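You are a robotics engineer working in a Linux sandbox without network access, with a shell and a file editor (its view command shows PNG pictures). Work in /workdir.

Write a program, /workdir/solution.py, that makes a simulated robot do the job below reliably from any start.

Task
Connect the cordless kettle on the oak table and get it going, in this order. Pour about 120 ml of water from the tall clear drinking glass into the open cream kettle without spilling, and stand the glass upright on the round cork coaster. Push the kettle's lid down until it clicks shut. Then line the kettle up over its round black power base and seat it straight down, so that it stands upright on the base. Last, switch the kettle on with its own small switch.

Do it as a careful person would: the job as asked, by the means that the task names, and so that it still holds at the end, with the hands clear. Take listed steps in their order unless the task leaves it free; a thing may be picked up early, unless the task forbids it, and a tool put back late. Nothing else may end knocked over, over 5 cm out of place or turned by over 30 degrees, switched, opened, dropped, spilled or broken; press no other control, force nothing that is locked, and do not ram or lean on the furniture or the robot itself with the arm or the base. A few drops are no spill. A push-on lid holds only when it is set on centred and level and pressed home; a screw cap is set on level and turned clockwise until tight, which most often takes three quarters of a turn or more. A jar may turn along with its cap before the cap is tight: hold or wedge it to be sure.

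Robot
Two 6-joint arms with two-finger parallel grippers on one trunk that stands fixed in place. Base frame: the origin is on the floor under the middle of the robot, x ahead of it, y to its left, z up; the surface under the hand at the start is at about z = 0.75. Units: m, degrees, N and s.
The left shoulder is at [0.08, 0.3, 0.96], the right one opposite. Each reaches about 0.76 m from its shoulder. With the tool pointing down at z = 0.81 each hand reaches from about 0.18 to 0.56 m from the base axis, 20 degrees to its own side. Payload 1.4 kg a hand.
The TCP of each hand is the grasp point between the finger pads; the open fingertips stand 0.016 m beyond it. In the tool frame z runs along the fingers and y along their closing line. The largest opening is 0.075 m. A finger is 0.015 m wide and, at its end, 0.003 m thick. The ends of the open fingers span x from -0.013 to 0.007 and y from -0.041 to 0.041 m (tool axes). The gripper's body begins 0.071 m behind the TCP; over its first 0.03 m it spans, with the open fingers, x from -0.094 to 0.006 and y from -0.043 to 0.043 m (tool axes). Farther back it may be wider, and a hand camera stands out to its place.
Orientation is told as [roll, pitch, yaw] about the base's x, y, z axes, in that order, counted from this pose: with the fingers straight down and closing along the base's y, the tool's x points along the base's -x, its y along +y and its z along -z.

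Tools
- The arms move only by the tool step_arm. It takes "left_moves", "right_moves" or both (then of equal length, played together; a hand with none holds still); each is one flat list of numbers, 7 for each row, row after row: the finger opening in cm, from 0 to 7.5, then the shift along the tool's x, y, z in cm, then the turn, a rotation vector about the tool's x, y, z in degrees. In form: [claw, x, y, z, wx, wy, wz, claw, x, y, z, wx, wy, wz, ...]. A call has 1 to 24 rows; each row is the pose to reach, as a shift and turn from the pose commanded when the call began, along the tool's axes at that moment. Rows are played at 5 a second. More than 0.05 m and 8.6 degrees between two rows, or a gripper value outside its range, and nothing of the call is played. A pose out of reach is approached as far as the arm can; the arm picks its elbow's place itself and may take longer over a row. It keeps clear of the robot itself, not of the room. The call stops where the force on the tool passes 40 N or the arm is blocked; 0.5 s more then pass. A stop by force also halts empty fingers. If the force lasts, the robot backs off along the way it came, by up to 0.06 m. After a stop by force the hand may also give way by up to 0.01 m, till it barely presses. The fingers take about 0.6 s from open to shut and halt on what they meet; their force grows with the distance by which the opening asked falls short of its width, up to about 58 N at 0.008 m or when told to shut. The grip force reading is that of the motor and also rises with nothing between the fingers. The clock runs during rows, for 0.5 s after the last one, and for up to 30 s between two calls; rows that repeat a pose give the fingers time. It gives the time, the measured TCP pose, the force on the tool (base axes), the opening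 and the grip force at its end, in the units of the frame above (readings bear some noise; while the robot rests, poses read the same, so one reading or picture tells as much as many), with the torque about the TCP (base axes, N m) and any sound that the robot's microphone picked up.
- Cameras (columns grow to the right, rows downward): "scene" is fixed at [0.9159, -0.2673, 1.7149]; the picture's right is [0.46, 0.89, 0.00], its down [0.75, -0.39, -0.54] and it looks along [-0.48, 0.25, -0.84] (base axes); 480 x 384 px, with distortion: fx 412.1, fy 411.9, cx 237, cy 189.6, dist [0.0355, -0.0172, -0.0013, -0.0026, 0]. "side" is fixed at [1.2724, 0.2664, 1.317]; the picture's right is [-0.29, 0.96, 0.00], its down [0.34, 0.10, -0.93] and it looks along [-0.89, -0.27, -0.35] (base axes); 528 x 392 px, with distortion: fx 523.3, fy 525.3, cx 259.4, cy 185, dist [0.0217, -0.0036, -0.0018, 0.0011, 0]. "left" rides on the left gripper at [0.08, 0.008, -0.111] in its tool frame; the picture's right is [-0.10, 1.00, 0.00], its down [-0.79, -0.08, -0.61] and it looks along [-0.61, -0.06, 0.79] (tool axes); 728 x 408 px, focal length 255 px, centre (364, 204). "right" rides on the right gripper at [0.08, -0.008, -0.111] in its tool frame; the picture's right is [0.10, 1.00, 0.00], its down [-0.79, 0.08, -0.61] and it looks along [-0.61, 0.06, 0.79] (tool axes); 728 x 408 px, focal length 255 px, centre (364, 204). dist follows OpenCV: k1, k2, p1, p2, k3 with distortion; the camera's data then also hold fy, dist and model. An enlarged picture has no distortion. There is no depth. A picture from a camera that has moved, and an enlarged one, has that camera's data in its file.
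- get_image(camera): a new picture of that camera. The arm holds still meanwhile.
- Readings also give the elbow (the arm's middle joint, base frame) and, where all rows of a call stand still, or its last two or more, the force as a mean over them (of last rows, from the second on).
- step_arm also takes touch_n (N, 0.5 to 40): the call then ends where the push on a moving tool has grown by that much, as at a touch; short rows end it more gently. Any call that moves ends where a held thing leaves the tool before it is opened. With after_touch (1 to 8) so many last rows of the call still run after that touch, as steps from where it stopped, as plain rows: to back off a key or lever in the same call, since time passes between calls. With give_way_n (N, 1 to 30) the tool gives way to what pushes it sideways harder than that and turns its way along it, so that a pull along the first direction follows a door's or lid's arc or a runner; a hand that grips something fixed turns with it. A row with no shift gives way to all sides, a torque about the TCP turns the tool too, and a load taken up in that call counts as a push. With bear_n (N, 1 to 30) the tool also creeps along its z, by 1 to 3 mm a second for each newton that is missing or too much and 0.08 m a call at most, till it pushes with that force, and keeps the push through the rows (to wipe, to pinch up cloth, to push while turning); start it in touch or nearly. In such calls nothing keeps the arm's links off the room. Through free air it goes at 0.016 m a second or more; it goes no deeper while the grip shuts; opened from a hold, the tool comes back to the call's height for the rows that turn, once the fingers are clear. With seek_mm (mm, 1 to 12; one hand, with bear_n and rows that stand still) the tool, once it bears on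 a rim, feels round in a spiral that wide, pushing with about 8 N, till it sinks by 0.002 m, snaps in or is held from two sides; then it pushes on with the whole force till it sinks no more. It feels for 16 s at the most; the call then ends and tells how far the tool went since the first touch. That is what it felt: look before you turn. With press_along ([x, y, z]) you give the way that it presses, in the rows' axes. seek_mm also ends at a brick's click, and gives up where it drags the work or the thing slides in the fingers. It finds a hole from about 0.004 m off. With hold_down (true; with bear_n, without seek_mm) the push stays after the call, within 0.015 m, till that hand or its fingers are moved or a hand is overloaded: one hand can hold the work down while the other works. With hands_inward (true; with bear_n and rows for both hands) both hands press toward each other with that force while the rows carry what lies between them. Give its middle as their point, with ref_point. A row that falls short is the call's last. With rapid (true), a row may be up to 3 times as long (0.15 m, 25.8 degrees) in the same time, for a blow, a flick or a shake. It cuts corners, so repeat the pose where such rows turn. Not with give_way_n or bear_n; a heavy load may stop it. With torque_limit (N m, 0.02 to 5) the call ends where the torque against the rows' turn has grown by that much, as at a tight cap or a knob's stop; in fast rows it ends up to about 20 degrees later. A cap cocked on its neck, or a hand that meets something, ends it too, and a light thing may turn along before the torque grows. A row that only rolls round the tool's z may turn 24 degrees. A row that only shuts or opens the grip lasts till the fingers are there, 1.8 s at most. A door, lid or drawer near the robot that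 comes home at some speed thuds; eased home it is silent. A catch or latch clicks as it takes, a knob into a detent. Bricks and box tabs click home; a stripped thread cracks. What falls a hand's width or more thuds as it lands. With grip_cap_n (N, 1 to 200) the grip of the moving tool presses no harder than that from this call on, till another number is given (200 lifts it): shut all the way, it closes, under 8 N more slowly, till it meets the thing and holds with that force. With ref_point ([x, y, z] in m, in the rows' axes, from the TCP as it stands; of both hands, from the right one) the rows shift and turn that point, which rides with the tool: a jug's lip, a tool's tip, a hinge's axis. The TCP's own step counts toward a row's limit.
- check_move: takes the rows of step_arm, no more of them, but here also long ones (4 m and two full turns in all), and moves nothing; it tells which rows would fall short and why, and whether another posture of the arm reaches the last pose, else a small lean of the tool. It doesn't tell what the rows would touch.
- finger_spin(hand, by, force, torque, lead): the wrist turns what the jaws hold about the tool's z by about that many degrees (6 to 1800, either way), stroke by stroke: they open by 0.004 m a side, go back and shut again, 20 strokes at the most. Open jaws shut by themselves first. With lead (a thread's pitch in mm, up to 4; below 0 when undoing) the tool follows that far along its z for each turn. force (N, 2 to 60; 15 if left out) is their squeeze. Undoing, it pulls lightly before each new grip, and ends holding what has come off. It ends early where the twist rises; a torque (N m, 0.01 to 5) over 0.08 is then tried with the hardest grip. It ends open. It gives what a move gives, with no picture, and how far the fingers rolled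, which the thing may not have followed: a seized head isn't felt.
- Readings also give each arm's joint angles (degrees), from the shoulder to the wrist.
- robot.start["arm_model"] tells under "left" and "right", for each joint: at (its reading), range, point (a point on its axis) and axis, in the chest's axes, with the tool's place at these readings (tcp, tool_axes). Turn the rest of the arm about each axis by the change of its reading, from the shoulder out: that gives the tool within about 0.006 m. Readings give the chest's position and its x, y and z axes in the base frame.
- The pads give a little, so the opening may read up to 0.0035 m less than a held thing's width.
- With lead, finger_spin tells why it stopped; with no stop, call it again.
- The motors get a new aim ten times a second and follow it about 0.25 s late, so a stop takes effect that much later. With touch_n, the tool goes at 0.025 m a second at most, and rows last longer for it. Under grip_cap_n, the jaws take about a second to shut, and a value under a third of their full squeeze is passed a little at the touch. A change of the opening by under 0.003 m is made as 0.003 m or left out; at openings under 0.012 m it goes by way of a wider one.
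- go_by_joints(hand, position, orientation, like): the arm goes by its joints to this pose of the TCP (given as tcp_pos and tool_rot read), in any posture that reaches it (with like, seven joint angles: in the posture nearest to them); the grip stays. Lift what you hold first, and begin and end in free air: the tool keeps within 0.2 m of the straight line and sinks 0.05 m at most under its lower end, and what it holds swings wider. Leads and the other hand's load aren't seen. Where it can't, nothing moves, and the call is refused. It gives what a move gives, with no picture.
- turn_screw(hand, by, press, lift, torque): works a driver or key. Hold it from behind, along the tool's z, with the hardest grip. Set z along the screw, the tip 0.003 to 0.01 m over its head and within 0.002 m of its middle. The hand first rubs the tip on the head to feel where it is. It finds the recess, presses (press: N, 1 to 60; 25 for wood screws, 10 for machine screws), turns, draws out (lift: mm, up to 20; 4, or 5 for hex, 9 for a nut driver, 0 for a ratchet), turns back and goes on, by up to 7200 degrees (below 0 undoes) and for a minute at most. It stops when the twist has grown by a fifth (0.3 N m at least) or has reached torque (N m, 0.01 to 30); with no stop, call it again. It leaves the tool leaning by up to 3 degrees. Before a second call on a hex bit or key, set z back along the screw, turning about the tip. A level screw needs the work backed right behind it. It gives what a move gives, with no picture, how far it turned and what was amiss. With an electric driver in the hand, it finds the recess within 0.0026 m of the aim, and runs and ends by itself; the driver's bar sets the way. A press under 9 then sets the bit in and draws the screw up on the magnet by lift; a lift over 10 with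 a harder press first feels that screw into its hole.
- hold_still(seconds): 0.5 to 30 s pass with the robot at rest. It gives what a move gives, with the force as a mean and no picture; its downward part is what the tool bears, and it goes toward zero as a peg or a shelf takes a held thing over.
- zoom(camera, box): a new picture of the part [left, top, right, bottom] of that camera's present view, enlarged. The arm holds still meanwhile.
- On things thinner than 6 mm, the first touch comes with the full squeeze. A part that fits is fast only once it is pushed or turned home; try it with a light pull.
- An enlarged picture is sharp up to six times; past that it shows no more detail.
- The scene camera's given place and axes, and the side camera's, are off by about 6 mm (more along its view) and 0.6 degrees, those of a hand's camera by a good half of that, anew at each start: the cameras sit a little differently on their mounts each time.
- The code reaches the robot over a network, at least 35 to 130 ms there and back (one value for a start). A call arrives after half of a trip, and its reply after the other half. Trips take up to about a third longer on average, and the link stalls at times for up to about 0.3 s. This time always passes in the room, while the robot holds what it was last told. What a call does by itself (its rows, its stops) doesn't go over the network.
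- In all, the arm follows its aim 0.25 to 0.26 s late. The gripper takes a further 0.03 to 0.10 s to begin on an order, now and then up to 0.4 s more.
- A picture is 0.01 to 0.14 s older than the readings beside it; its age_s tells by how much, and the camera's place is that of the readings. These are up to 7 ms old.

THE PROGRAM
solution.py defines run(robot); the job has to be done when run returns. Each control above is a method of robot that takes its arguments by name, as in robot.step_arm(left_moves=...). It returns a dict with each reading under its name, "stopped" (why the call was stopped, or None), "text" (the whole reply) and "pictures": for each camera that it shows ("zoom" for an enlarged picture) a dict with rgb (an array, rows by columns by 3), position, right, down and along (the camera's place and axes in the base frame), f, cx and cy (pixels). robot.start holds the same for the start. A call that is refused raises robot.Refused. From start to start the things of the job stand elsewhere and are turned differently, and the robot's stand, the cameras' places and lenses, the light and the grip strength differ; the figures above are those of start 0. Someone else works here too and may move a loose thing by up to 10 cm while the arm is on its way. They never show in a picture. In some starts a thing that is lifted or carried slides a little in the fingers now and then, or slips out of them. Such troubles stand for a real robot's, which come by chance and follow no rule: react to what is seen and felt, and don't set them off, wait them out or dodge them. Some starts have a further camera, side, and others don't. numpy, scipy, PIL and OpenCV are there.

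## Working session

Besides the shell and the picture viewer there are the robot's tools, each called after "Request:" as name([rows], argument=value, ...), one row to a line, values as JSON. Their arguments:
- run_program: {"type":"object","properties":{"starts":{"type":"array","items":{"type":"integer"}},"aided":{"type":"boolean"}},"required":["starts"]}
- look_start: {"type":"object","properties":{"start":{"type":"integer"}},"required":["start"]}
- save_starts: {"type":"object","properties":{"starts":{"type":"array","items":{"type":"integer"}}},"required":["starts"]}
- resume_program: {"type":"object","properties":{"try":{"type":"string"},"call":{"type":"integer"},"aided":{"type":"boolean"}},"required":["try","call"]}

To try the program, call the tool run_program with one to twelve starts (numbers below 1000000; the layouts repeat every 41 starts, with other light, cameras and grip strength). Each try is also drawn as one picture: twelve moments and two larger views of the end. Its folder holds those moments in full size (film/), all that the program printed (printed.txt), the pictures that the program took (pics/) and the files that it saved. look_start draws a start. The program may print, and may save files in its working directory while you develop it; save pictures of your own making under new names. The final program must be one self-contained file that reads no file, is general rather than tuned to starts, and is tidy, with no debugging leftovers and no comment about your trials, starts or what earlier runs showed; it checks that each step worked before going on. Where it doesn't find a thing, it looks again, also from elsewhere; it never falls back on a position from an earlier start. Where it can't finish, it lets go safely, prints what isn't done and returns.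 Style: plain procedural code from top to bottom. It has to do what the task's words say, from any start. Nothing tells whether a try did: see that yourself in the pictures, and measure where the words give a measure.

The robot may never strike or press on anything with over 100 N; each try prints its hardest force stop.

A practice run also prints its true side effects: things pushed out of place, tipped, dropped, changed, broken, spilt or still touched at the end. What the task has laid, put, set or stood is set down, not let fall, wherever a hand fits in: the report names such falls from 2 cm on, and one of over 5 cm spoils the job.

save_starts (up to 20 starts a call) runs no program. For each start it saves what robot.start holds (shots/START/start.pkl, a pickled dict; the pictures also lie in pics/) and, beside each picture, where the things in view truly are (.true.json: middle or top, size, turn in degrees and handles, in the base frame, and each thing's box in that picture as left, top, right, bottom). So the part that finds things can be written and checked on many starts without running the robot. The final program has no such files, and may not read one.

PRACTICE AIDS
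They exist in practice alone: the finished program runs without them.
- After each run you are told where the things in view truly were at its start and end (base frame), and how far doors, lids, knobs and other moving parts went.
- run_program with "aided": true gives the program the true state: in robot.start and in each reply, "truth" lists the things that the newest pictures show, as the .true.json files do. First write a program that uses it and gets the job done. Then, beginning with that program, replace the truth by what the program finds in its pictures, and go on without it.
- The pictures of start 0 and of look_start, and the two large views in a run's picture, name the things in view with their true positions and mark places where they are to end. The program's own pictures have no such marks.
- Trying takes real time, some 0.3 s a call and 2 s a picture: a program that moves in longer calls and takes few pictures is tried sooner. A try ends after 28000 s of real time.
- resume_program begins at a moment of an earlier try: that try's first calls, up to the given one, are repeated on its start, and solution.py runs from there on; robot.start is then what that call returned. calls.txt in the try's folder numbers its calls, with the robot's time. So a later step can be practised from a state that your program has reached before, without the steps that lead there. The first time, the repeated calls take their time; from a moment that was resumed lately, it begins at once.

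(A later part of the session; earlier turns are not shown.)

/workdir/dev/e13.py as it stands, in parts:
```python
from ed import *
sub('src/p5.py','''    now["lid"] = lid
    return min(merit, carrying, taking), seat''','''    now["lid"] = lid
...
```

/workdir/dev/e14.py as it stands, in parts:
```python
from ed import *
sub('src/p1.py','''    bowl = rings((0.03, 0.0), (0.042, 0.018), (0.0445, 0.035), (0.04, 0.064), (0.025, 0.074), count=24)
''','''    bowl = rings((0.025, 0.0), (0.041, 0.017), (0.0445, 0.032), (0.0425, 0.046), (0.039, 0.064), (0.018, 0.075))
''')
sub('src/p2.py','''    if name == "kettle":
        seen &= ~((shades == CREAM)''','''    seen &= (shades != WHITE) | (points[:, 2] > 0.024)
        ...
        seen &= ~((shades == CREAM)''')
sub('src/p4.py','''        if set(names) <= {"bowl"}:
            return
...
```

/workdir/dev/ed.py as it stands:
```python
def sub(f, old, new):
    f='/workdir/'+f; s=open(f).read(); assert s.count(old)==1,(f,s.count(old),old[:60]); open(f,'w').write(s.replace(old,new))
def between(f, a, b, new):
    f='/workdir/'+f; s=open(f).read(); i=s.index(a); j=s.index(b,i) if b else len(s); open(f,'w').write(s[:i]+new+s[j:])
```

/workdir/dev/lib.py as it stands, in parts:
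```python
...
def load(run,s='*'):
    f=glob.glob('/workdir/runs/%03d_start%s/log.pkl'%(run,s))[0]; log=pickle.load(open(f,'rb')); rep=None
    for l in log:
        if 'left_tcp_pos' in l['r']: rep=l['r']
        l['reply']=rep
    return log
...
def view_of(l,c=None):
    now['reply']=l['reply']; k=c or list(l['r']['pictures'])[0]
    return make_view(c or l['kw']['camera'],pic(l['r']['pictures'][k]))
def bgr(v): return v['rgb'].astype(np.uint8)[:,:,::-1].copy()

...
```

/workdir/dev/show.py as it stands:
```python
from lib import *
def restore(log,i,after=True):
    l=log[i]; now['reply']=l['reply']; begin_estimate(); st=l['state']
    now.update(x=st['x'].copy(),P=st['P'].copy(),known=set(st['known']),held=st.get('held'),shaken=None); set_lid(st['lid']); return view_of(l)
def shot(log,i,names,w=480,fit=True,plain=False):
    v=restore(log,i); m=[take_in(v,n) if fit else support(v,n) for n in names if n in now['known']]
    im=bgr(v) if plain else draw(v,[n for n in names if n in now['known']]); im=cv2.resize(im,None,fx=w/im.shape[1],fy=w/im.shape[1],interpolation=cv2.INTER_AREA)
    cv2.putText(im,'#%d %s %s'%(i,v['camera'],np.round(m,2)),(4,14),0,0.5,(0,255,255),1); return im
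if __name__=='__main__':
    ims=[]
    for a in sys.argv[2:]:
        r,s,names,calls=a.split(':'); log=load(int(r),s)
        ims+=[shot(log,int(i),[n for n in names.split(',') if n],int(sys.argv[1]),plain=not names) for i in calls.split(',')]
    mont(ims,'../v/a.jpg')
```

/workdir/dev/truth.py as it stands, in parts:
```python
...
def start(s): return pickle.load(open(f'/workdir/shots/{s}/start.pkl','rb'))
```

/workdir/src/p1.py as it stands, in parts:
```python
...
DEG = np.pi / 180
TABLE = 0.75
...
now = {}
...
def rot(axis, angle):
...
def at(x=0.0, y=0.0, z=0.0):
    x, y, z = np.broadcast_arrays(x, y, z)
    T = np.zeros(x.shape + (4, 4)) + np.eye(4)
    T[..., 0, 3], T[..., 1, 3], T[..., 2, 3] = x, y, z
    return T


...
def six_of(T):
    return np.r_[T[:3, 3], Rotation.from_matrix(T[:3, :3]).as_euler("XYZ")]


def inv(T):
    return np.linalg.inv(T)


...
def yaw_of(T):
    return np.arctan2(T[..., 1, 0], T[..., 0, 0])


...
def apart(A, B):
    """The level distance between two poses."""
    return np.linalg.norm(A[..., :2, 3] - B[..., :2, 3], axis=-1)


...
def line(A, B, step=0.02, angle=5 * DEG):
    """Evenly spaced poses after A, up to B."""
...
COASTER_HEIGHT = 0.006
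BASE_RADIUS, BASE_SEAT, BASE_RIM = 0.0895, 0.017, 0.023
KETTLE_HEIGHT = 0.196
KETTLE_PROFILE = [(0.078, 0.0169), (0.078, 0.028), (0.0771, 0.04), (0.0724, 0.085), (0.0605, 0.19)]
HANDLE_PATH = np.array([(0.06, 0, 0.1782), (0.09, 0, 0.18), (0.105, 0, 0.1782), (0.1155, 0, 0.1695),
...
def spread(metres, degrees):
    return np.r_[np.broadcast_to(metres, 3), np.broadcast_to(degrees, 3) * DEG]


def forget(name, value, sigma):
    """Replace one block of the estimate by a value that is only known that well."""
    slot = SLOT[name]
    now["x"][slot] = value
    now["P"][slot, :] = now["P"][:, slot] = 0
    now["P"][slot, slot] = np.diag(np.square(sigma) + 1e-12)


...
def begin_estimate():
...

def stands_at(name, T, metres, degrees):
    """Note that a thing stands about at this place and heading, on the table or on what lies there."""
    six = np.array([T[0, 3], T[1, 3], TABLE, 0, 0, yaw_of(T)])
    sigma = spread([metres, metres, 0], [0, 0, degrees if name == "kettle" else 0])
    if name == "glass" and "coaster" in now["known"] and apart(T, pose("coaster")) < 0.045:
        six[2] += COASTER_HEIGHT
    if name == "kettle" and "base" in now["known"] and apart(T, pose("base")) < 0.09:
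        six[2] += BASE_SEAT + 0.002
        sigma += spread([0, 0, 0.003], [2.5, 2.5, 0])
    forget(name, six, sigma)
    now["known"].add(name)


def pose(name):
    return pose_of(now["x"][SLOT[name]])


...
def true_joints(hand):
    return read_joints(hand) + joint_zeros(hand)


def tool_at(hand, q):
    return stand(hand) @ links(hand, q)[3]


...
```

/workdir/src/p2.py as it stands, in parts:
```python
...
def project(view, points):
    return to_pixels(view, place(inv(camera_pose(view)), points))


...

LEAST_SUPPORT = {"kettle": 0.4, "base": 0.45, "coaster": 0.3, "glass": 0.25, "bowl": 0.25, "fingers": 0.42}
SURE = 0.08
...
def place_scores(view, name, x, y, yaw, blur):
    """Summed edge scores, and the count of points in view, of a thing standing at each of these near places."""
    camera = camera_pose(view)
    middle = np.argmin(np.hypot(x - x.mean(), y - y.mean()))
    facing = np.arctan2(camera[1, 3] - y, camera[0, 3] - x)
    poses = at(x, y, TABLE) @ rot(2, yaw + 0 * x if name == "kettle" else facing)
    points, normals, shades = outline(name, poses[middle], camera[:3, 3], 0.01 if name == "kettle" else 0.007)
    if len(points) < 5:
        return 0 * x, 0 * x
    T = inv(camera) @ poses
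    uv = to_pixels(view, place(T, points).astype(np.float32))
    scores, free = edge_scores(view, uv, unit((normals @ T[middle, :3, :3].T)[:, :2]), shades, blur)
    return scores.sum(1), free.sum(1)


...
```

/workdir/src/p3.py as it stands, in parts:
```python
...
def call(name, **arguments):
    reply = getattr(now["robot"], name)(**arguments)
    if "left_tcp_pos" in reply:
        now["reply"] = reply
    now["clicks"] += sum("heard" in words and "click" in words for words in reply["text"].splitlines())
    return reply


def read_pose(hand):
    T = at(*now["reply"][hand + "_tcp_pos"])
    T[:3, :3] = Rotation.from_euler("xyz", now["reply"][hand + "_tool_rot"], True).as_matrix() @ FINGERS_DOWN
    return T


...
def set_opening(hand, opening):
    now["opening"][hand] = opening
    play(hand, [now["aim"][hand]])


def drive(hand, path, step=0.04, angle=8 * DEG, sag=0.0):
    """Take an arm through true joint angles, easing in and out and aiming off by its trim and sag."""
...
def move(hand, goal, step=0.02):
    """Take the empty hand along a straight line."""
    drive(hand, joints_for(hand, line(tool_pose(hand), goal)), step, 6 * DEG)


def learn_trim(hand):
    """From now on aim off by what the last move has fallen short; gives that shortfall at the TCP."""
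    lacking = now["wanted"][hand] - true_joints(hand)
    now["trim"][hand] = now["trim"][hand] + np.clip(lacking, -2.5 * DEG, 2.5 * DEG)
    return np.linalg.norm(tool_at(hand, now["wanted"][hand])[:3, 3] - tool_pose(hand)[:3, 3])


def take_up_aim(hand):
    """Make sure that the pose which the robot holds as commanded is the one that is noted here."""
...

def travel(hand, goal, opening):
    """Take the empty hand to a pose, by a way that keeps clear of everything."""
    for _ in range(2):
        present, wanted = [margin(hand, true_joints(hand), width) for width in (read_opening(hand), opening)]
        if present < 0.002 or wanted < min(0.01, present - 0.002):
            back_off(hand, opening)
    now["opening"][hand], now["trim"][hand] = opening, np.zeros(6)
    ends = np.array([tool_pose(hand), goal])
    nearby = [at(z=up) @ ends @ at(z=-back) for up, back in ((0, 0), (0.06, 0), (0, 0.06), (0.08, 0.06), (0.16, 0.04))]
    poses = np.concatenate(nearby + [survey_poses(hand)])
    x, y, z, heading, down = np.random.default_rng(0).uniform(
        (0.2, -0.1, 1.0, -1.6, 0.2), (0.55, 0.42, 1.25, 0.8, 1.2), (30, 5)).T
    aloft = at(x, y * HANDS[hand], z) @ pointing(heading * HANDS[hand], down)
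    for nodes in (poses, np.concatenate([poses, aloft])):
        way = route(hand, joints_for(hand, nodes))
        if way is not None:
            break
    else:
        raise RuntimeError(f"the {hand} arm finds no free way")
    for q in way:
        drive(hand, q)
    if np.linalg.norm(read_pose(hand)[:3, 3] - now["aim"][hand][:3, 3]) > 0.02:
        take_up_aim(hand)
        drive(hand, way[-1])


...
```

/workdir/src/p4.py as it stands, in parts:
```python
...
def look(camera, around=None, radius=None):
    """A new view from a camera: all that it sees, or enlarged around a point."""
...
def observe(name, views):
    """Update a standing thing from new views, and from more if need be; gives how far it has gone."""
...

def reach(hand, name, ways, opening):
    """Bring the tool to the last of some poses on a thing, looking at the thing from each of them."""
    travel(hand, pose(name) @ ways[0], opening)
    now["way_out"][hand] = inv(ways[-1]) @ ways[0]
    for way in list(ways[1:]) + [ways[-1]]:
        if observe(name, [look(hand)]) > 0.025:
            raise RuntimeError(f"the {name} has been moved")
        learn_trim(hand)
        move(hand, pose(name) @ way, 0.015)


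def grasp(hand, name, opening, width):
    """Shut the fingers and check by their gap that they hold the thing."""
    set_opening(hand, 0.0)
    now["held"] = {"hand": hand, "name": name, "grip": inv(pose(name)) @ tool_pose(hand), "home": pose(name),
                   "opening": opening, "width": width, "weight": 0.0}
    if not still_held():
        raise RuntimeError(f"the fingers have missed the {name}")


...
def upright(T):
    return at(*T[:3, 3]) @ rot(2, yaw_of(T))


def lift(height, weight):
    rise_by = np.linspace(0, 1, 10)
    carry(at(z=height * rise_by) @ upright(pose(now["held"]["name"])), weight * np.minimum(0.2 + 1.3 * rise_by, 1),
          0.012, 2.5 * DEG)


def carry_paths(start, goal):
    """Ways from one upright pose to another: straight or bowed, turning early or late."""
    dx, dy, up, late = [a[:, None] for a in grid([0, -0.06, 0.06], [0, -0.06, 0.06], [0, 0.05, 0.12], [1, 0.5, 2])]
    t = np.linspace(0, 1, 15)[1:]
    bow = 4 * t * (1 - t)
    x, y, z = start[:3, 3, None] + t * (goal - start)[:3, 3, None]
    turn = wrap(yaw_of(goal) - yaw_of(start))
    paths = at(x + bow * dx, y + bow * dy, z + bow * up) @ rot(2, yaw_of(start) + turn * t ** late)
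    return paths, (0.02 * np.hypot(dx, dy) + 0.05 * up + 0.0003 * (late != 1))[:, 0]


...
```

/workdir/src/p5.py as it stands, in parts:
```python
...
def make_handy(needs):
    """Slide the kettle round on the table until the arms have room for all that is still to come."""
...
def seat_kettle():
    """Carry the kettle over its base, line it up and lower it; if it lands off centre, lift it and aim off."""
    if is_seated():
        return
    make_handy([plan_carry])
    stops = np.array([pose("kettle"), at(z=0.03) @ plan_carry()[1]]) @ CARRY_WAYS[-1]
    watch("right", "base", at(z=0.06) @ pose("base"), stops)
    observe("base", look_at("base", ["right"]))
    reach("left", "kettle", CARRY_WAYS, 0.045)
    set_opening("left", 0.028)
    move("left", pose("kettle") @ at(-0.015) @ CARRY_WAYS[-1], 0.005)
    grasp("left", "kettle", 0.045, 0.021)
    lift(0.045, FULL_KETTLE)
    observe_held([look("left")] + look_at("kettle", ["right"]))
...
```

View /workdir/v/a.jpg

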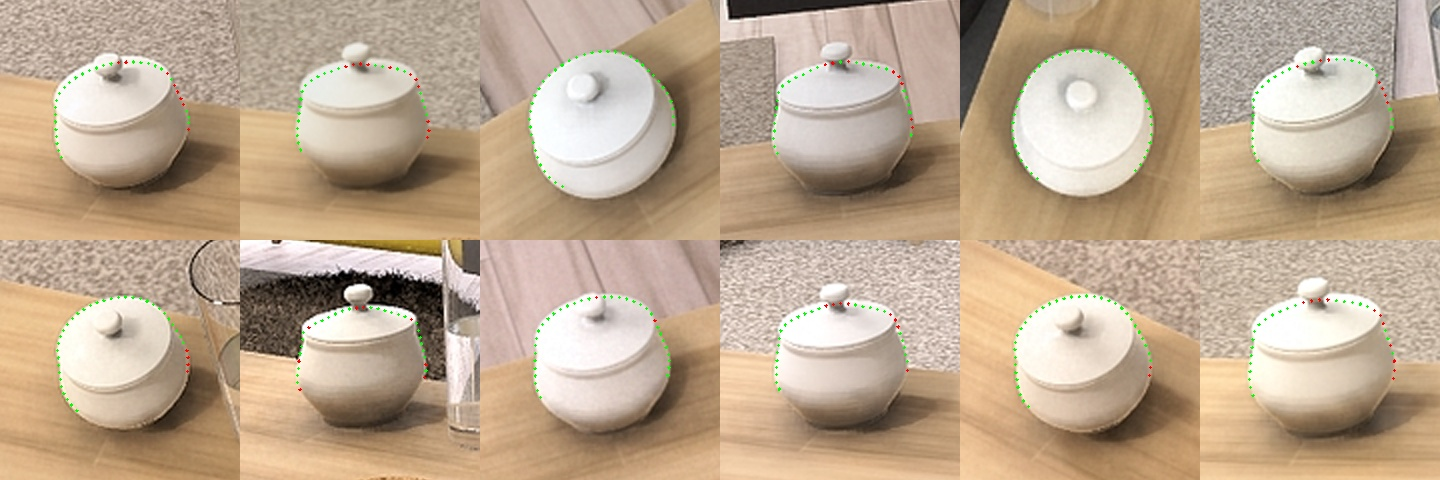

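```bash
cd /workdir/dev; cat > u3.py <<'E'
from show import *
ims=[]
for r,s in ((27,20),(21,0),(22,14),(22,25),(22,31),(21,3)):
    log=load(r,s); i=11
    st=log[18]['state']; now['reply']=log[i]['reply']; begin_estimate(); now.update(x=st['x'].copy(),P=st['P'].copy(),known=set(st['known']),shaken=None); v=view_of(log[i])
    u=project(v,(pose('base')@at(0,0.02,0.02))[None,:3,3])[0].astype(int)
    im=np.pad((255*(bgr(v)/255.)**0.6).astype(np.uint8),((100,100),(100,100),(0,0)))[u[1]+30:u[1]+170,u[0]:u[0]+200][::-1,::-1]; ims.append(cv2.resize(im,None,fx=2.4,fy=2.4,interpolation=cv2.INTER_CUBIC))
    t=log[-1]['truth']; k=t['kettle']; print(r,s,'tilt',k['tilt'],'foot',k['foot_top_z'],'base',t['kettle base']['centre'],t['kettle base']['yaw'],log[11]['truth'].get('kettle base cord'))
cv2.imwrite('../v/a.jpg',np.vstack([np.hstack(ims[:3]),np.hstack(ims[3:])]))
E
python u3.py 2>&1 | tail | cut -c1-400
```

```text
27 20 tilt 5 foot [0.758, 0.978] base [0.53, 0.315, 0.761] -104.0 {'name': 'kettle base cord', 'centre': [0.53, 0.334, 0.793], 'corners': [[0.52, 0.447, 0.86], [0.542, 0.218, 0.756], [0.553, 0.226, 0.756], [0.52, 0.447, 0.86]], 'top_z': 0.86, 'n': 11}
21 0 tilt 4 foot [0.76, 0.973] base [0.431, 0.363, 0.761] -55.0 {'name': 'kettle base cord', 'centre': [0.451, 0.4, 0.79], 'corners': [[0.42, 0.496, 0.853], [0.506, 0.305, 0.76], [0.514, 0.311, 0.753], [0.42, 0.497, 0.86]], 'top_z': 0.86, 'n': 11}
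22 14 tilt 6 foot [0.759, 0.98] base [0.432, 0.419, 0.761] -113.0 {'name': 'kettle base cord', 'centre': [0.426, 0.434, 0.793], 'corners': [[0.42, 0.547, 0.86], [0.432, 0.318, 0.756], [0.444, 0.324, 0.756], [0.42, 0.547, 0.86]], 'top_z': 0.86, 'n': 11}
22 25 tilt 5 foot [0.759, 0.976] base [0.48, 0.371, 0.761] -83.0 {'name': 'kettle base cord', 'centre': [0.511, 0.38, 0.799], 'corners': [[0.47, 0.497, 0.86], [0.53, 0.267, 0.763], [0.536, 0.272, 0.775], [0.47, 0.497, 0.86]], 'top_z': 0.86, 'n': 11}
22 31 tilt 6 foot [0.758, 0.978] base [0.531, 0.311, 0.761] -103.0 {'name': 'kettle base cord', 'centre': [0.531, 0.335, 0.793], 'corners': [[0.52, 0.447, 0.86], [0.545, 0.218, 0.757], [0.556, 0.226, 0.757], [0.52, 0.447, 0.86]], 'top_z': 0.86, 'n': 11}
21 3 tilt 2 foot [0.764, 0.969] base [0.43, 0.411, 0.761] -150.0 {'name': 'kettle base cord', 'centre': [0.381, 0.441, 0.791], 'corners': [[0.355, 0.338, 0.765], [0.394, 0.336, 0.758], [0.42, 0.547, 0.86], [0.42, 0.547, 0.86]], 'top_z': 0.86, 'n': 11}
```

View /workdir/v/a.jpg

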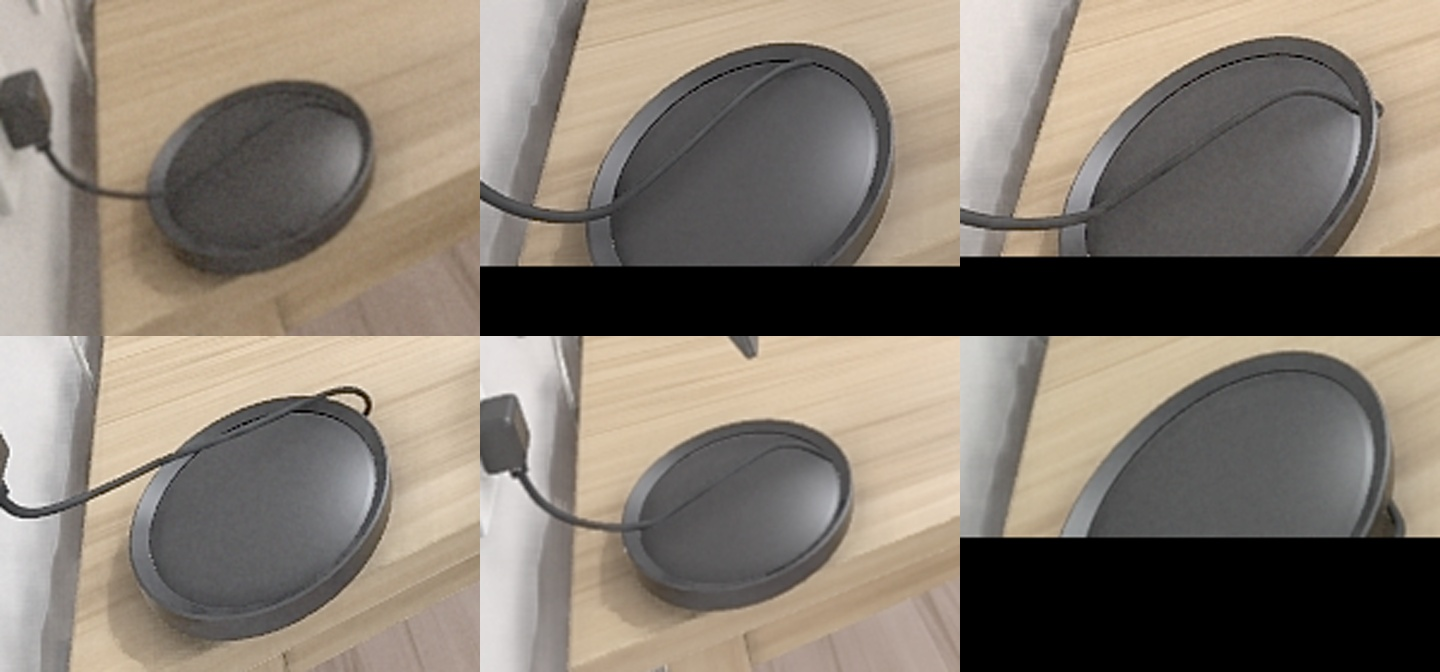

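```bash
cd /workdir/dev; cat > e15.py <<'E'
from ed import *
sub('src/p1.py','KETTLE_HEIGHT = 0.196\n','KETTLE_RADIUS, KETTLE_HEIGHT = 0.078, 0.196\n')
between('src/p1.py','def stands_at(','def pose(name)','''def resting(name, x, y, yaw):
    """The poses that a thing takes when it is left at these places: on the table, or on what lies there."""
    T = at(x, y, TABLE)
    if name == "glass" and "coaster" in now["known"]:
        T = T @ at(z=COASTER_HEIGHT * (apart(T, pose("coaster")) < 0.045))
    if name == "kettle" and "base" in now["known"]:
        dx, dy = x - pose("base")[0, 3], y - pose("base")[1, 3]
        past_rim, away = np.hypot(dx, dy) - BASE_RADIUS, np.arctan2(dy, dx)
        lean = np.arctan2(BASE_RIM, past_rim + KETTLE_RADIUS) * (past_rim > 0) * (past_rim < KETTLE_RADIUS)
        height = np.where(past_rim > 0, KETTLE_RADIUS * np.sin(lean), BASE_SEAT + 0.002)
        T = T @ at(z=height) @ rot(2, away) @ rot(1, lean) @ rot(2, -away)
    return T @ rot(2, yaw)


def touches_base(T):
    return "base" in now["known"] and apart(T, pose("base")) < BASE_RADIUS + KETTLE_RADIUS + 0.005


def stands_at(name, T, metres, degrees):
    """Note that a thing rests about at this place and heading."""
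    sigma = spread([metres, metres, 0], [0, 0, degrees if name == "kettle" else 0])
    if name == "kettle" and touches_base(T):
        sigma += spread([0, 0, 0.003], [2.5, 2.5, 0])
    forget(name, six_of(resting(name, T[0, 3], T[1, 3], yaw_of(T))), sigma)
    now["known"].add(name)


''')
sub('src/p2.py','''    poses = at(x, y, TABLE) @ rot(2, yaw + 0 * x if name == "kettle" else facing)
''','''    poses = resting(name, x, y, yaw if name == "kettle" else facing)
''')
sub('src/p2.py','"bowl": 0.25,','"bowl": 0.3,')
sub('src/p3.py','''def travel(hand, goal, opening):
    """Take the empty hand to a pose, by a way that keeps clear of everything."""
''','''def travel(hand, goal, opening, toward=None):
    """Take the empty hand to a pose by a free way. On the way toward a thing, it stops short to look at that."""
''')
sub('src/p3.py','''    for q in way:
        drive(hand, q)
''','''    for start, q in zip([true_joints(hand), *way], way):
        leg = np.linspace(start, q, 30)
        near = np.linalg.norm(tool_at(hand, leg)[:, :3, 3] - goal[:3, 3], axis=1) < 0.11
        if toward and near.any():
            drive(hand, leg[near.argmax()])
            look_again(hand, toward)
            toward = None
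        drive(hand, q)
''')
between('src/p4.py','def reach(','def grasp(','''def look_again(hand, name):
    if observe(name, [look(hand)]) > 0.025:
        raise RuntimeError(f"the {name} has been moved")


def reach(hand, name, ways, opening):
    """Bring the tool to the last of some poses on a thing, looking at the thing from each of them."""
    travel(hand, pose(name) @ ways[0], opening, name)
    now["way_out"][hand] = inv(ways[-1]) @ ways[0]
    for way in list(ways[1:]) + [ways[-1]]:
        look_again(hand, name)
        learn_trim(hand)
        move(hand, pose(name) @ way, 0.015)


''')
between('src/p4.py','def lift(','def carry_paths(','''def lift(height, weight):
    """Raise the held thing to an upright pose, taking up its weight bit by bit."""
    T = pose(now["held"]["name"])
    poses = np.concatenate([[T], line(T, at(z=height) @ upright(T), height / 8.5)])
    carry(poses, weight * np.minimum(np.linspace(0.2, 1.5, len(poses)), 1), 0.012, 2.5 * DEG)


''')
sub('src/p5.py','''    make_handy([plan_carry])
    stops''','''    if not touches_base(pose("kettle")):
        make_handy([plan_carry])
    stops''')
E
python e15.py
cat > x_drop.py <<'E'


# dev only: skip the pouring, and open the fingers part way through the first carry of the kettle
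STEPS = STEPS[2:]
real_carry = carry
DONE = []
def carry(poses, weights=None, step=0.03, angle=6 * DEG):
    if step == 0.045 and not DONE:
        DONE.append(1)
        want = [0.15, 0.125, 0.10, 0.075, 0.04, 0.135][int(abs(now["robot"].start["truth"][0]["centre"][0]) * 1e4 + now["robot"].start["left_tcp_pos"][0] * 1e4) % 6]
        poses = np.asarray(poses); fine = np.concatenate([line(a, b, 0.004) for a, b in zip(poses, poses[1:])])
        k = np.argmax(apart(fine, pose("base")) < want)
        real_carry(fine[:k + 1], weights, step, angle)
        print("dev: dropping at", want)
        set_opening("left", 0.045); call("hold_still", seconds=1.0); set_opening("left", 0.0)
        now["aim"]["left"], now["trim"]["left"] = read_pose("left"), np.zeros(6); take_up_aim("left")
        raise RuntimeError("dev drop")
    return real_carry(poses, weights, step, angle)
E
cd ..; dev/mk.sh dev/x_drop.py; cd dev;  timeout 300 python fk.py 26 5 2>&1 | tail -8 | cut -c1-250
```

```text
1918 solution.py
26 l:k109 >95 r:g329 pour 116 -45 m20 [122 ml.] >343 l:k95 >235 [OK] | 80 calls 152s cpu 9
 5 l:rim7 >77 l:k77 >95 r:g53 pour 116 -45 m20 [122 ml.] >18 l:k95 >230 [OK] | 91 calls 171s cpu 11
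```

Request:
run_program(starts=[33,34,35,36,37,39,5,8], aided=true)

```text
start 33: the program ran to its end; ended at 428 s after 186 calls; force stops 0; side effects: kettle tipped; kettle was dropped, not set down; picture: runs/028_start33/film.png
truly, at the start (base frame, m): tall glass middle [0.388, -0.167, 0.838], turned 58.0 degrees; kettle middle [0.485, 0.006, 0.848], turned -4.0 degrees; coaster middle [0.566, -0.181, 0.753], turned 174.0 degrees; kettle lid middle [0.507, 0.005, 1.006], turned to 81.8 degrees (shut 0.0, open 82.0); kettle base top [0.452, 0.348, 0.767], turned 3.0 degrees; kettle switch middle [0.502, -0.092, 0.772], turned to 0.0 degrees (shut 0.0, open 14.0); sugar bowl lid middle [0.38, -0.36, 0.826], turned 90.0 degrees; sugar bowl middle [0.38, -0.36, 0.782], turned 90.0 degrees; kettle base middle [0.452, 0.348, 0.761], turned 3.0 degrees; kettle plug middle [0.37, 0.508, 0.89], turned 0.0 degrees; kettle base cord middle [0.458, 0.467, 0.779]; upholstery button middle [0.625, -0.39, 0.758], turned 90.0 degrees; iron plug middle [0.62, 0.508, 0.89], turned 0.0 degrees; water jug middle [0.4, -0.6, 0.855], turned 120.0 degrees; upholstery button middle [0.62, -0.5, 0.758], turned 90.0 degrees; upholstery button middle [0.67, -0.45, 0.758], turned 90.0 degrees
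truly, at the end (base frame, m): tall glass middle [0.388, -0.167, 0.838], turned 58.0 degrees; kettle middle [0.355, 0.207, 0.852], turned -175.0 degrees; coaster middle [0.566, -0.181, 0.753], turned 174.0 degrees; kettle lid middle [0.315, 0.186, 0.946], turned to -0.0 degrees (shut 0.0, open 82.0); kettle base top [0.456, 0.352, 0.767], turned 3.0 degrees; kettle switch middle [0.363, 0.317, 0.791], turned to -0.0 degrees (shut 0.0, open 14.0); sugar bowl lid middle [0.38, -0.36, 0.826], turned 90.0 degrees; kettle plug middle [0.37, 0.508, 0.89], turned 0.0 degrees; sugar bowl middle [0.38, -0.36, 0.782], turned 90.0 degrees; kettle base middle [0.456, 0.352, 0.761], turned 3.0 degrees; kettle base cord middle [0.459, 0.47, 0.779]; water jug middle [0.4, -0.6, 0.855], turned 120.0 degrees
truly, parts that move: kettle lid turns from 0 (shut) to 82 (open) degrees: 81.8 at the start, -0 to 81.9 on the way, -0 at the end; kettle switch turns from 0 (shut) to 14 (open) degrees: 0 at the start, 0 to 0 on the way, -0 at the end; iron heat dial turns from 0 (shut) to 270 (open) degrees: 0 at the start, 0 to 0 on the way, 0 at the end
dev: dropping at 0.125
Trouble with seating the kettle on its base: dev drop.
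Trouble with seating the kettle on its base: not found: kettle, base.
Trouble with seating the kettle on its base: not found: kettle, base.
Trouble with seating the kettle on its base: not found: kettle, base.
Trouble with seating the kettle on its base: not found: kettle, base.
Not done: seating the kettle on its base; switching the kettle on.
calls 186 sim 428.2 real 1025 cpu 545

start 34: the program ran to its end; ended at 177 s after 141 calls; force stops 0; side effects: none; picture: runs/028_start34/film.png
truly, at the start (base frame, m): tall glass middle [0.34, -0.193, 0.838], turned 179.0 degrees; kettle middle [0.458, -0.007, 0.848], turned 15.0 degrees; coaster middle [0.527, -0.176, 0.753], turned 89.0 degrees; kettle lid middle [0.479, -0.001, 1.006], turned to 81.8 degrees (shut 0.0, open 82.0); kettle base top [0.398, 0.276, 0.767], turned 114.0 degrees; kettle switch middle [0.507, -0.094, 0.772], turned to 0.0 degrees (shut 0.0, open 14.0); sugar bowl lid middle [0.38, -0.36, 0.826], turned 90.0 degrees; sugar bowl middle [0.38, -0.36, 0.782], turned 90.0 degrees; kettle base middle [0.398, 0.276, 0.761], turned 114.0 degrees; kettle base cord middle [0.333, 0.444, 0.773]; kettle plug middle [0.37, 0.508, 0.89], turned 0.0 degrees; upholstery button middle [0.625, -0.39, 0.758], turned 90.0 degrees; iron plug middle [0.62, 0.508, 0.89], turned 0.0 degrees; water jug middle [0.4, -0.6, 0.855], turned 120.0 degrees; lid middle [0.66, -0.6, 0.839], turned 90.0 degrees; iron heat dial middle [0.78, 0.185, 0.835], turned to 0.0 degrees (shut 0.0, open 270.0)
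truly, at the end (base frame, m): tall glass middle [0.34, -0.193, 0.838], turned 179.0 degrees; kettle middle [0.375, 0.25, 0.864], turned -129.0 degrees; coaster middle [0.527, -0.176, 0.753], turned 89.0 degrees; kettle lid middle [0.393, 0.271, 0.965], turned to -0.0 degrees (shut 0.0, open 82.0); kettle base top [0.398, 0.276, 0.767], turned 114.0 degrees; kettle switch middle [0.286, 0.293, 0.779], turned to 14.0 degrees (shut 0.0, open 14.0); sugar bowl lid middle [0.38, -0.36, 0.826], turned 90.0 degrees; kettle plug middle [0.37, 0.508, 0.89], turned 0.0 degrees; sugar bowl middle [0.38, -0.36, 0.782], turned 90.0 degrees; kettle base cord middle [0.333, 0.444, 0.773]; kettle base middle [0.398, 0.276, 0.761], turned 114.0 degrees; water jug middle [0.4, -0.6, 0.855], turned 120.0 degrees
truly, parts that move: kettle lid turns from 0 (shut) to 82 (open) degrees: 81.8 at the start, -0 to 81.8 on the way, -0 at the end; kettle switch turns from 0 (shut) to 14 (open) degrees: 0 at the start, 0 to 14 on the way, 14 at the end; iron heat dial turns from 0 (shut) to 270 (open) degrees: 0 at the start, 0 to 0 on the way, 0 at the end
dev: dropping at 0.04
Trouble with seating the kettle on its base: dev drop.
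All steps are done.
calls 141 sim 176.9 real 270 cpu 42

start 35: the program ran to its end; ended at 226 s after 179 calls; force stops 0; side effects: none; picture: runs/028_start35/film.png
truly, at the start (base frame, m): tall glass middle [0.406, -0.14, 0.838], turned -165.0 degrees; kettle middle [0.527, 0.016, 0.848], turned -171.0 degrees; coaster middle [0.585, -0.234, 0.753], turned 73.0 degrees; kettle lid middle [0.506, 0.013, 1.006], turned to 81.8 degrees (shut 0.0, open 82.0); kettle base top [0.44, 0.246, 0.767], turned 99.0 degrees; kettle switch middle [0.489, 0.108, 0.772], turned to 0.0 degrees (shut 0.0, open 14.0); sugar bowl lid middle [0.43, -0.31, 0.826], turned 90.0 degrees; sugar bowl middle [0.43, -0.31, 0.782], turned 90.0 degrees; kettle base middle [0.44, 0.246, 0.761], turned 99.0 degrees; kettle base cord middle [0.395, 0.45, 0.779]; kettle plug middle [0.42, 0.558, 0.89], turned 0.0 degrees; water jug middle [0.45, -0.55, 0.855], turned 120.0 degrees; upholstery button middle [0.675, -0.34, 0.758], turned 90.0 degrees; upholstery button middle [0.67, -0.45, 0.758], turned 90.0 degrees; upholstery button middle [0.72, -0.4, 0.758], turned 90.0 degrees; iron plug middle [0.67, 0.558, 0.89], turned 0.0 degrees
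truly, at the end (base frame, m): tall glass middle [0.406, -0.14, 0.838], turned -165.0 degrees; kettle middle [0.417, 0.224, 0.864], turned -134.0 degrees; coaster middle [0.585, -0.234, 0.753], turned 73.0 degrees; kettle lid middle [0.437, 0.244, 0.965], turned to -0.0 degrees (shut 0.0, open 82.0); kettle base top [0.44, 0.246, 0.767], turned 99.0 degrees; kettle switch middle [0.333, 0.274, 0.779], turned to 14.0 degrees (shut 0.0, open 14.0); sugar bowl lid middle [0.43, -0.31, 0.826], turned 90.0 degrees; sugar bowl middle [0.43, -0.31, 0.782], turned 90.0 degrees; kettle plug middle [0.42, 0.558, 0.89], turned 0.0 degrees; kettle base cord middle [0.395, 0.45, 0.779]; kettle base middle [0.44, 0.246, 0.761], turned 99.0 degrees; water jug middle [0.45, -0.55, 0.855], turned 120.0 degrees
truly, parts that move: kettle lid turns from 0 (shut) to 82 (open) degrees: 81.8 at the start, -0 to 81.8 on the way, -0 at the end; kettle switch turns from 0 (shut) to 14 (open) degrees: 0 at the start, 0 to 14 on the way, 14 at the end; dial turns from 0 (shut) to 355 (open) degrees: 0 at the start, 0 to 0 on the way, 0 at the end; iron heat dial turns from 0 (shut) to 270 (open) degrees: 0 at the start, 0 to 0 on the way, 0 at the end
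Trouble with seating the kettle on its base: the left arm stopped: stopped in row 5 (left hand): the held thing left the tool; the commanded pose is now the measured one.
All steps are done.
calls 179 sim 226.2 real 359 cpu 55

start 36: the program ran to its end; ended at 214 s after 162 calls; force stops 0; side effects: none; picture: runs/028_start36/film.png
truly, at the start (base frame, m): tall glass middle [0.409, -0.183, 0.838], turned 108.0 degrees; kettle middle [0.523, 0.02, 0.848], turned -8.0 degrees; coaster middle [0.617, -0.213, 0.753], turned 144.0 degrees; kettle lid middle [0.545, 0.017, 1.006], turned to 81.8 degrees (shut 0.0, open 82.0); kettle base top [0.519, 0.401, 0.767], turned -174.0 degrees; kettle switch middle [0.533, -0.079, 0.772], turned to 0.0 degrees (shut 0.0, open 14.0); sugar bowl lid middle [0.43, -0.31, 0.826], turned 90.0 degrees; sugar bowl middle [0.43, -0.31, 0.782], turned 90.0 degrees; kettle base cord middle [0.408, 0.453, 0.78]; kettle base middle [0.519, 0.401, 0.761], turned -174.0 degrees; kettle plug middle [0.42, 0.558, 0.89], turned 0.0 degrees; water jug middle [0.45, -0.55, 0.855], turned 120.0 degrees; upholstery button middle [0.675, -0.34, 0.758], turned 90.0 degrees; upholstery button middle [0.67, -0.45, 0.758], turned 90.0 degrees; upholstery button middle [0.72, -0.4, 0.758], turned 90.0 degrees; iron plug middle [0.67, 0.558, 0.89], turned 0.0 degrees
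truly, at the end (base frame, m): tall glass middle [0.409, -0.183, 0.838], turned 108.0 degrees; kettle middle [0.51, 0.377, 0.864], turned -109.0 degrees; coaster middle [0.617, -0.213, 0.753], turned 144.0 degrees; kettle lid middle [0.52, 0.403, 0.965], turned to -0.0 degrees (shut 0.0, open 82.0); kettle base top [0.522, 0.402, 0.767], turned -175.0 degrees; kettle switch middle [0.412, 0.387, 0.779], turned to 14.0 degrees (shut 0.0, open 14.0); sugar bowl lid middle [0.43, -0.31, 0.826], turned 90.0 degrees; sugar bowl middle [0.43, -0.31, 0.782], turned 90.0 degrees; kettle plug middle [0.42, 0.558, 0.89], turned 0.0 degrees; kettle base cord middle [0.408, 0.455, 0.779]; water jug middle [0.45, -0.55, 0.855], turned 120.0 degrees; kettle base middle [0.522, 0.402, 0.761], turned -175.0 degrees
truly, parts that move: kettle lid turns from 0 (shut) to 82 (open) degrees: 81.8 at the start, -0 to 81.8 on the way, -0 at the end; kettle switch turns from 0 (shut) to 14 (open) degrees: 0 at the start, 0 to 14 on the way, 14 at the end; dial turns from 0 (shut) to 355 (open) degrees: 0 at the start, 0 to 0 on the way, 0 at the end; iron heat dial turns from 0 (shut) to 270 (open) degrees: 0 at the start, 0 to 0 on the way, 0 at the end
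dev: dropping at 0.125
Trouble with seating the kettle on its base: dev drop.
All steps are done.
calls 162 sim 213.4 real 360 cpu 46

start 37: the program ran to its end; ended at 220 s after 162 calls; force stops 0; side effects: none; picture: runs/028_start37/film.png
truly, at the start (base frame, m): tall glass middle [0.483, -0.263, 0.838], turned 168.0 degrees; kettle middle [0.532, 0.006, 0.848], turned -18.0 degrees; coaster middle [0.644, -0.334, 0.753], turned -90.0 degrees; kettle lid middle [0.553, 0.0, 1.006], turned to 81.8 degrees (shut 0.0, open 82.0); kettle base top [0.524, 0.286, 0.767], turned 28.0 degrees; kettle switch middle [0.525, -0.093, 0.772], turned to 0.0 degrees (shut 0.0, open 14.0); kettle base middle [0.524, 0.286, 0.761], turned 28.0 degrees; sugar bowl lid middle [0.48, -0.36, 0.826], turned 90.0 degrees; kettle plug middle [0.47, 0.508, 0.89], turned 0.0 degrees; sugar bowl middle [0.48, -0.36, 0.782], turned 90.0 degrees; kettle base cord middle [0.52, 0.455, 0.774]; water jug middle [0.5, -0.6, 0.855], turned 120.0 degrees; iron plug middle [0.72, 0.508, 0.89], turned 0.0 degrees; upholstery button middle [0.725, -0.39, 0.758], turned 90.0 degrees
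truly, at the end (base frame, m): tall glass middle [0.483, -0.263, 0.838], turned 168.0 degrees; kettle middle [0.507, 0.263, 0.864], turned -124.0 degrees; coaster middle [0.644, -0.334, 0.753], turned -90.0 degrees; kettle lid middle [0.524, 0.286, 0.965], turned to -0.0 degrees (shut 0.0, open 82.0); kettle base top [0.525, 0.288, 0.767], turned 28.0 degrees; kettle switch middle [0.415, 0.297, 0.779], turned to 14.0 degrees (shut 0.0, open 14.0); kettle plug middle [0.47, 0.508, 0.89], turned 0.0 degrees; sugar bowl lid middle [0.48, -0.36, 0.826], turned 90.0 degrees; sugar bowl middle [0.48, -0.36, 0.782], turned 90.0 degrees; kettle base middle [0.525, 0.288, 0.761], turned 28.0 degrees; kettle base cord middle [0.521, 0.456, 0.774]
truly, parts that move: kettle lid turns from 0 (shut) to 82 (open) degrees: 81.8 at the start, -0 to 82 on the way, -0 at the end; kettle switch turns from 0 (shut) to 14 (open) degrees: 0 at the start, 0 to 14 on the way, 14 at the end; iron heat dial turns from 0 (shut) to 270 (open) degrees: 0 at the start, 0 to 0 on the way, 0 at the end
dev: dropping at 0.075
Trouble with seating the kettle on its base: dev drop.
All steps are done.
calls 162 sim 220.3 real 365 cpu 52

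start 39: the program ran to its end; ended at 152 s after 122 calls; force stops 0; side effects: none; picture: runs/028_start39/film.png
truly, at the start (base frame, m): tall glass middle [0.333, -0.079, 0.838], turned 31.0 degrees; kettle middle [0.492, 0.101, 0.848], turned 103.0 degrees; coaster middle [0.529, -0.172, 0.753], turned 171.0 degrees; kettle lid middle [0.487, 0.122, 1.006], turned to 81.8 degrees (shut 0.0, open 82.0); kettle base top [0.409, 0.366, 0.767], turned -4.0 degrees; kettle switch middle [0.581, 0.146, 0.772], turned to 0.0 degrees (shut 0.0, open 14.0); sugar bowl lid middle [0.38, -0.31, 0.826], turned 90.0 degrees; sugar bowl middle [0.38, -0.31, 0.782], turned 90.0 degrees; kettle base middle [0.409, 0.366, 0.761], turned -4.0 degrees; kettle base cord middle [0.441, 0.495, 0.777]; kettle plug middle [0.37, 0.558, 0.89], turned 0.0 degrees; upholstery button middle [0.625, -0.34, 0.758], turned 90.0 degrees; water jug middle [0.4, -0.55, 0.855], turned 120.0 degrees; upholstery button middle [0.62, -0.45, 0.758], turned 90.0 degrees; upholstery button middle [0.67, -0.4, 0.758], turned 90.0 degrees; iron plug middle [0.62, 0.558, 0.89], turned 0.0 degrees
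truly, at the end (base frame, m): tall glass middle [0.333, -0.079, 0.838], turned 31.0 degrees; kettle middle [0.393, 0.337, 0.864], turned -115.0 degrees; coaster middle [0.529, -0.172, 0.753], turned 171.0 degrees; kettle lid middle [0.406, 0.363, 0.965], turned to -0.0 degrees (shut 0.0, open 82.0); kettle base top [0.409, 0.366, 0.767], turned -4.0 degrees; kettle switch middle [0.297, 0.356, 0.779], turned to 14.0 degrees (shut 0.0, open 14.0); sugar bowl lid middle [0.38, -0.31, 0.826], turned 90.0 degrees; sugar bowl middle [0.38, -0.31, 0.782], turned 90.0 degrees; kettle plug middle [0.37, 0.558, 0.89], turned 0.0 degrees; kettle base middle [0.409, 0.366, 0.761], turned -4.0 degrees; water jug middle [0.4, -0.55, 0.855], turned 120.0 degrees; kettle base cord middle [0.441, 0.495, 0.777]
truly, parts that move: kettle lid turns from 0 (shut) to 82 (open) degrees: 81.8 at the start, -0 to 81.8 on the way, -0 at the end; kettle switch turns from 0 (shut) to 14 (open) degrees: 0 at the start, 0 to 14 on the way, 14 at the end; dial turns from 0 (shut) to 355 (open) degrees: 0 at the start, 0 to 0 on the way, 0 at the end; iron heat dial turns from 0 (shut) to 270 (open) degrees: 0 at the start, 0 to 0 on the way, 0 at the end
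dev: dropping at 0.04
Trouble with seating the kettle on its base: dev drop.
All steps are done.
calls 122 sim 151.8 real 237 cpu 39

start 5: the program ran to its end; ended at 228 s after 172 calls; force stops 0; side effects: none; picture: runs/028_start5/film.png
truly, at the start (base frame, m): tall glass middle [0.491, -0.224, 0.838], turned -97.0 degrees; kettle middle [0.557, -0.059, 0.848], turned 7.0 degrees; coaster middle [0.616, -0.227, 0.753], turned 16.0 degrees; kettle lid middle [0.579, -0.056, 1.006], turned to 81.8 degrees (shut 0.0, open 82.0); kettle base top [0.602, 0.279, 0.767], turned 102.0 degrees; kettle switch middle [0.593, -0.152, 0.772], turned to 0.0 degrees (shut 0.0, open 14.0); kettle base cord middle [0.497, 0.417, 0.775]; kettle plug middle [0.52, 0.458, 0.89], turned 0.0 degrees; kettle base middle [0.602, 0.279, 0.761], turned 102.0 degrees; sugar bowl lid middle [0.53, -0.41, 0.826], turned 90.0 degrees; sugar bowl middle [0.53, -0.41, 0.782], turned 90.0 degrees; iron plug middle [0.77, 0.458, 0.89], turned 0.0 degrees; water jug middle [0.55, -0.65, 0.855], turned 120.0 degrees
truly, at the end (base frame, m): tall glass middle [0.491, -0.224, 0.838], turned -97.0 degrees; kettle middle [0.589, 0.26, 0.864], turned -130.0 degrees; coaster middle [0.616, -0.227, 0.753], turned 16.0 degrees; kettle lid middle [0.607, 0.281, 0.965], turned to -0.0 degrees (shut 0.0, open 82.0); kettle base top [0.608, 0.284, 0.767], turned 104.0 degrees; kettle switch middle [0.501, 0.304, 0.779], turned to 14.0 degrees (shut 0.0, open 14.0); kettle plug middle [0.52, 0.458, 0.89], turned 0.0 degrees; sugar bowl lid middle [0.53, -0.41, 0.826], turned 90.0 degrees; kettle base cord middle [0.499, 0.418, 0.775]; sugar bowl middle [0.53, -0.41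, 0.782], turned 90.0 degrees
truly, parts that move: kettle lid turns from 0 (shut) to 82 (open) degrees: 81.8 at the start, -0 to 81.9 on the way, -0 at the end; kettle switch turns from 0 (shut) to 14 (open) degrees: 0 at the start, 0 to 14 on the way, 14 at the end; iron heat dial turns from 0 (shut) to 270 (open) degrees: 0 at the start, 0 to 0 on the way, 0 at the end
dev: dropping at 0.125
Trouble with seating the kettle on its base: dev drop.
All steps are done.
calls 172 sim 227.8 real 390 cpu 55

start 8: the program ran to its end; ended at 184 s after 140 calls; force stops 0; side effects: none; picture: runs/028_start8/film.png
truly, at the start (base frame, m): tall glass middle [0.486, -0.117, 0.838], turned -151.0 degrees; kettle middle [0.523, 0.041, 0.848], turned 172.0 degrees; coaster middle [0.581, -0.295, 0.753], turned -94.0 degrees; kettle lid middle [0.501, 0.043, 1.006], turned to 81.8 degrees (shut 0.0, open 82.0); kettle base top [0.545, 0.313, 0.767], turned 65.0 degrees; kettle switch middle [0.512, 0.14, 0.772], turned to 0.0 degrees (shut 0.0, open 14.0); sugar bowl lid middle [0.43, -0.31, 0.826], turned 90.0 degrees; sugar bowl middle [0.43, -0.31, 0.782], turned 90.0 degrees; kettle base middle [0.545, 0.313, 0.761], turned 65.0 degrees; kettle base cord middle [0.468, 0.498, 0.773]; kettle plug middle [0.42, 0.558, 0.89], turned 0.0 degrees; water jug middle [0.45, -0.55, 0.855], turned 120.0 degrees; upholstery button middle [0.675, -0.34, 0.758], turned 90.0 degrees; upholstery button middle [0.67, -0.45, 0.758], turned 90.0 degrees; upholstery button middle [0.72, -0.4, 0.758], turned 90.0 degrees; iron plug middle [0.67, 0.558, 0.89], turned 0.0 degrees
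truly, at the end (base frame, m): tall glass middle [0.486, -0.117, 0.838], turned -151.0 degrees; kettle middle [0.533, 0.291, 0.864], turned -119.0 degrees; coaster middle [0.581, -0.295, 0.753], turned -94.0 degrees; kettle lid middle [0.547, 0.315, 0.965], turned to -0.0 degrees (shut 0.0, open 82.0); kettle base top [0.549, 0.316, 0.767], turned 64.0 degrees; kettle switch middle [0.438, 0.317, 0.779], turned to 14.0 degrees (shut 0.0, open 14.0); sugar bowl lid middle [0.43, -0.31, 0.826], turned 90.0 degrees; sugar bowl middle [0.43, -0.31, 0.782], turned 90.0 degrees; kettle plug middle [0.42, 0.558, 0.89], turned 0.0 degrees; water jug middle [0.45, -0.55, 0.855], turned 120.0 degrees; kettle base cord middle [0.471, 0.5, 0.773]; kettle base middle [0.549, 0.316, 0.761], turned 64.0 degrees
truly, parts that move: kettle lid turns from 0 (shut) to 82 (open) degrees: 81.8 at the start, -0 to 81.8 on the way, -0 at the end; kettle switch turns from 0 (shut) to 14 (open) degrees: 0 at the start, 0 to 14 on the way, 14 at the end; dial turns from 0 (shut) to 355 (open) degrees: 0 at the start, 0 to 0 on the way, 0 at the end; iron heat dial turns from 0 (shut) to 270 (open) degrees: 0 at the start, 0 to 0 on the way, 0 at the end
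dev: dropping at 0.125
Trouble with seating the kettle on its base: dev drop.
All steps are done.
calls 140 sim 183.6 real 316 cpu 44
```

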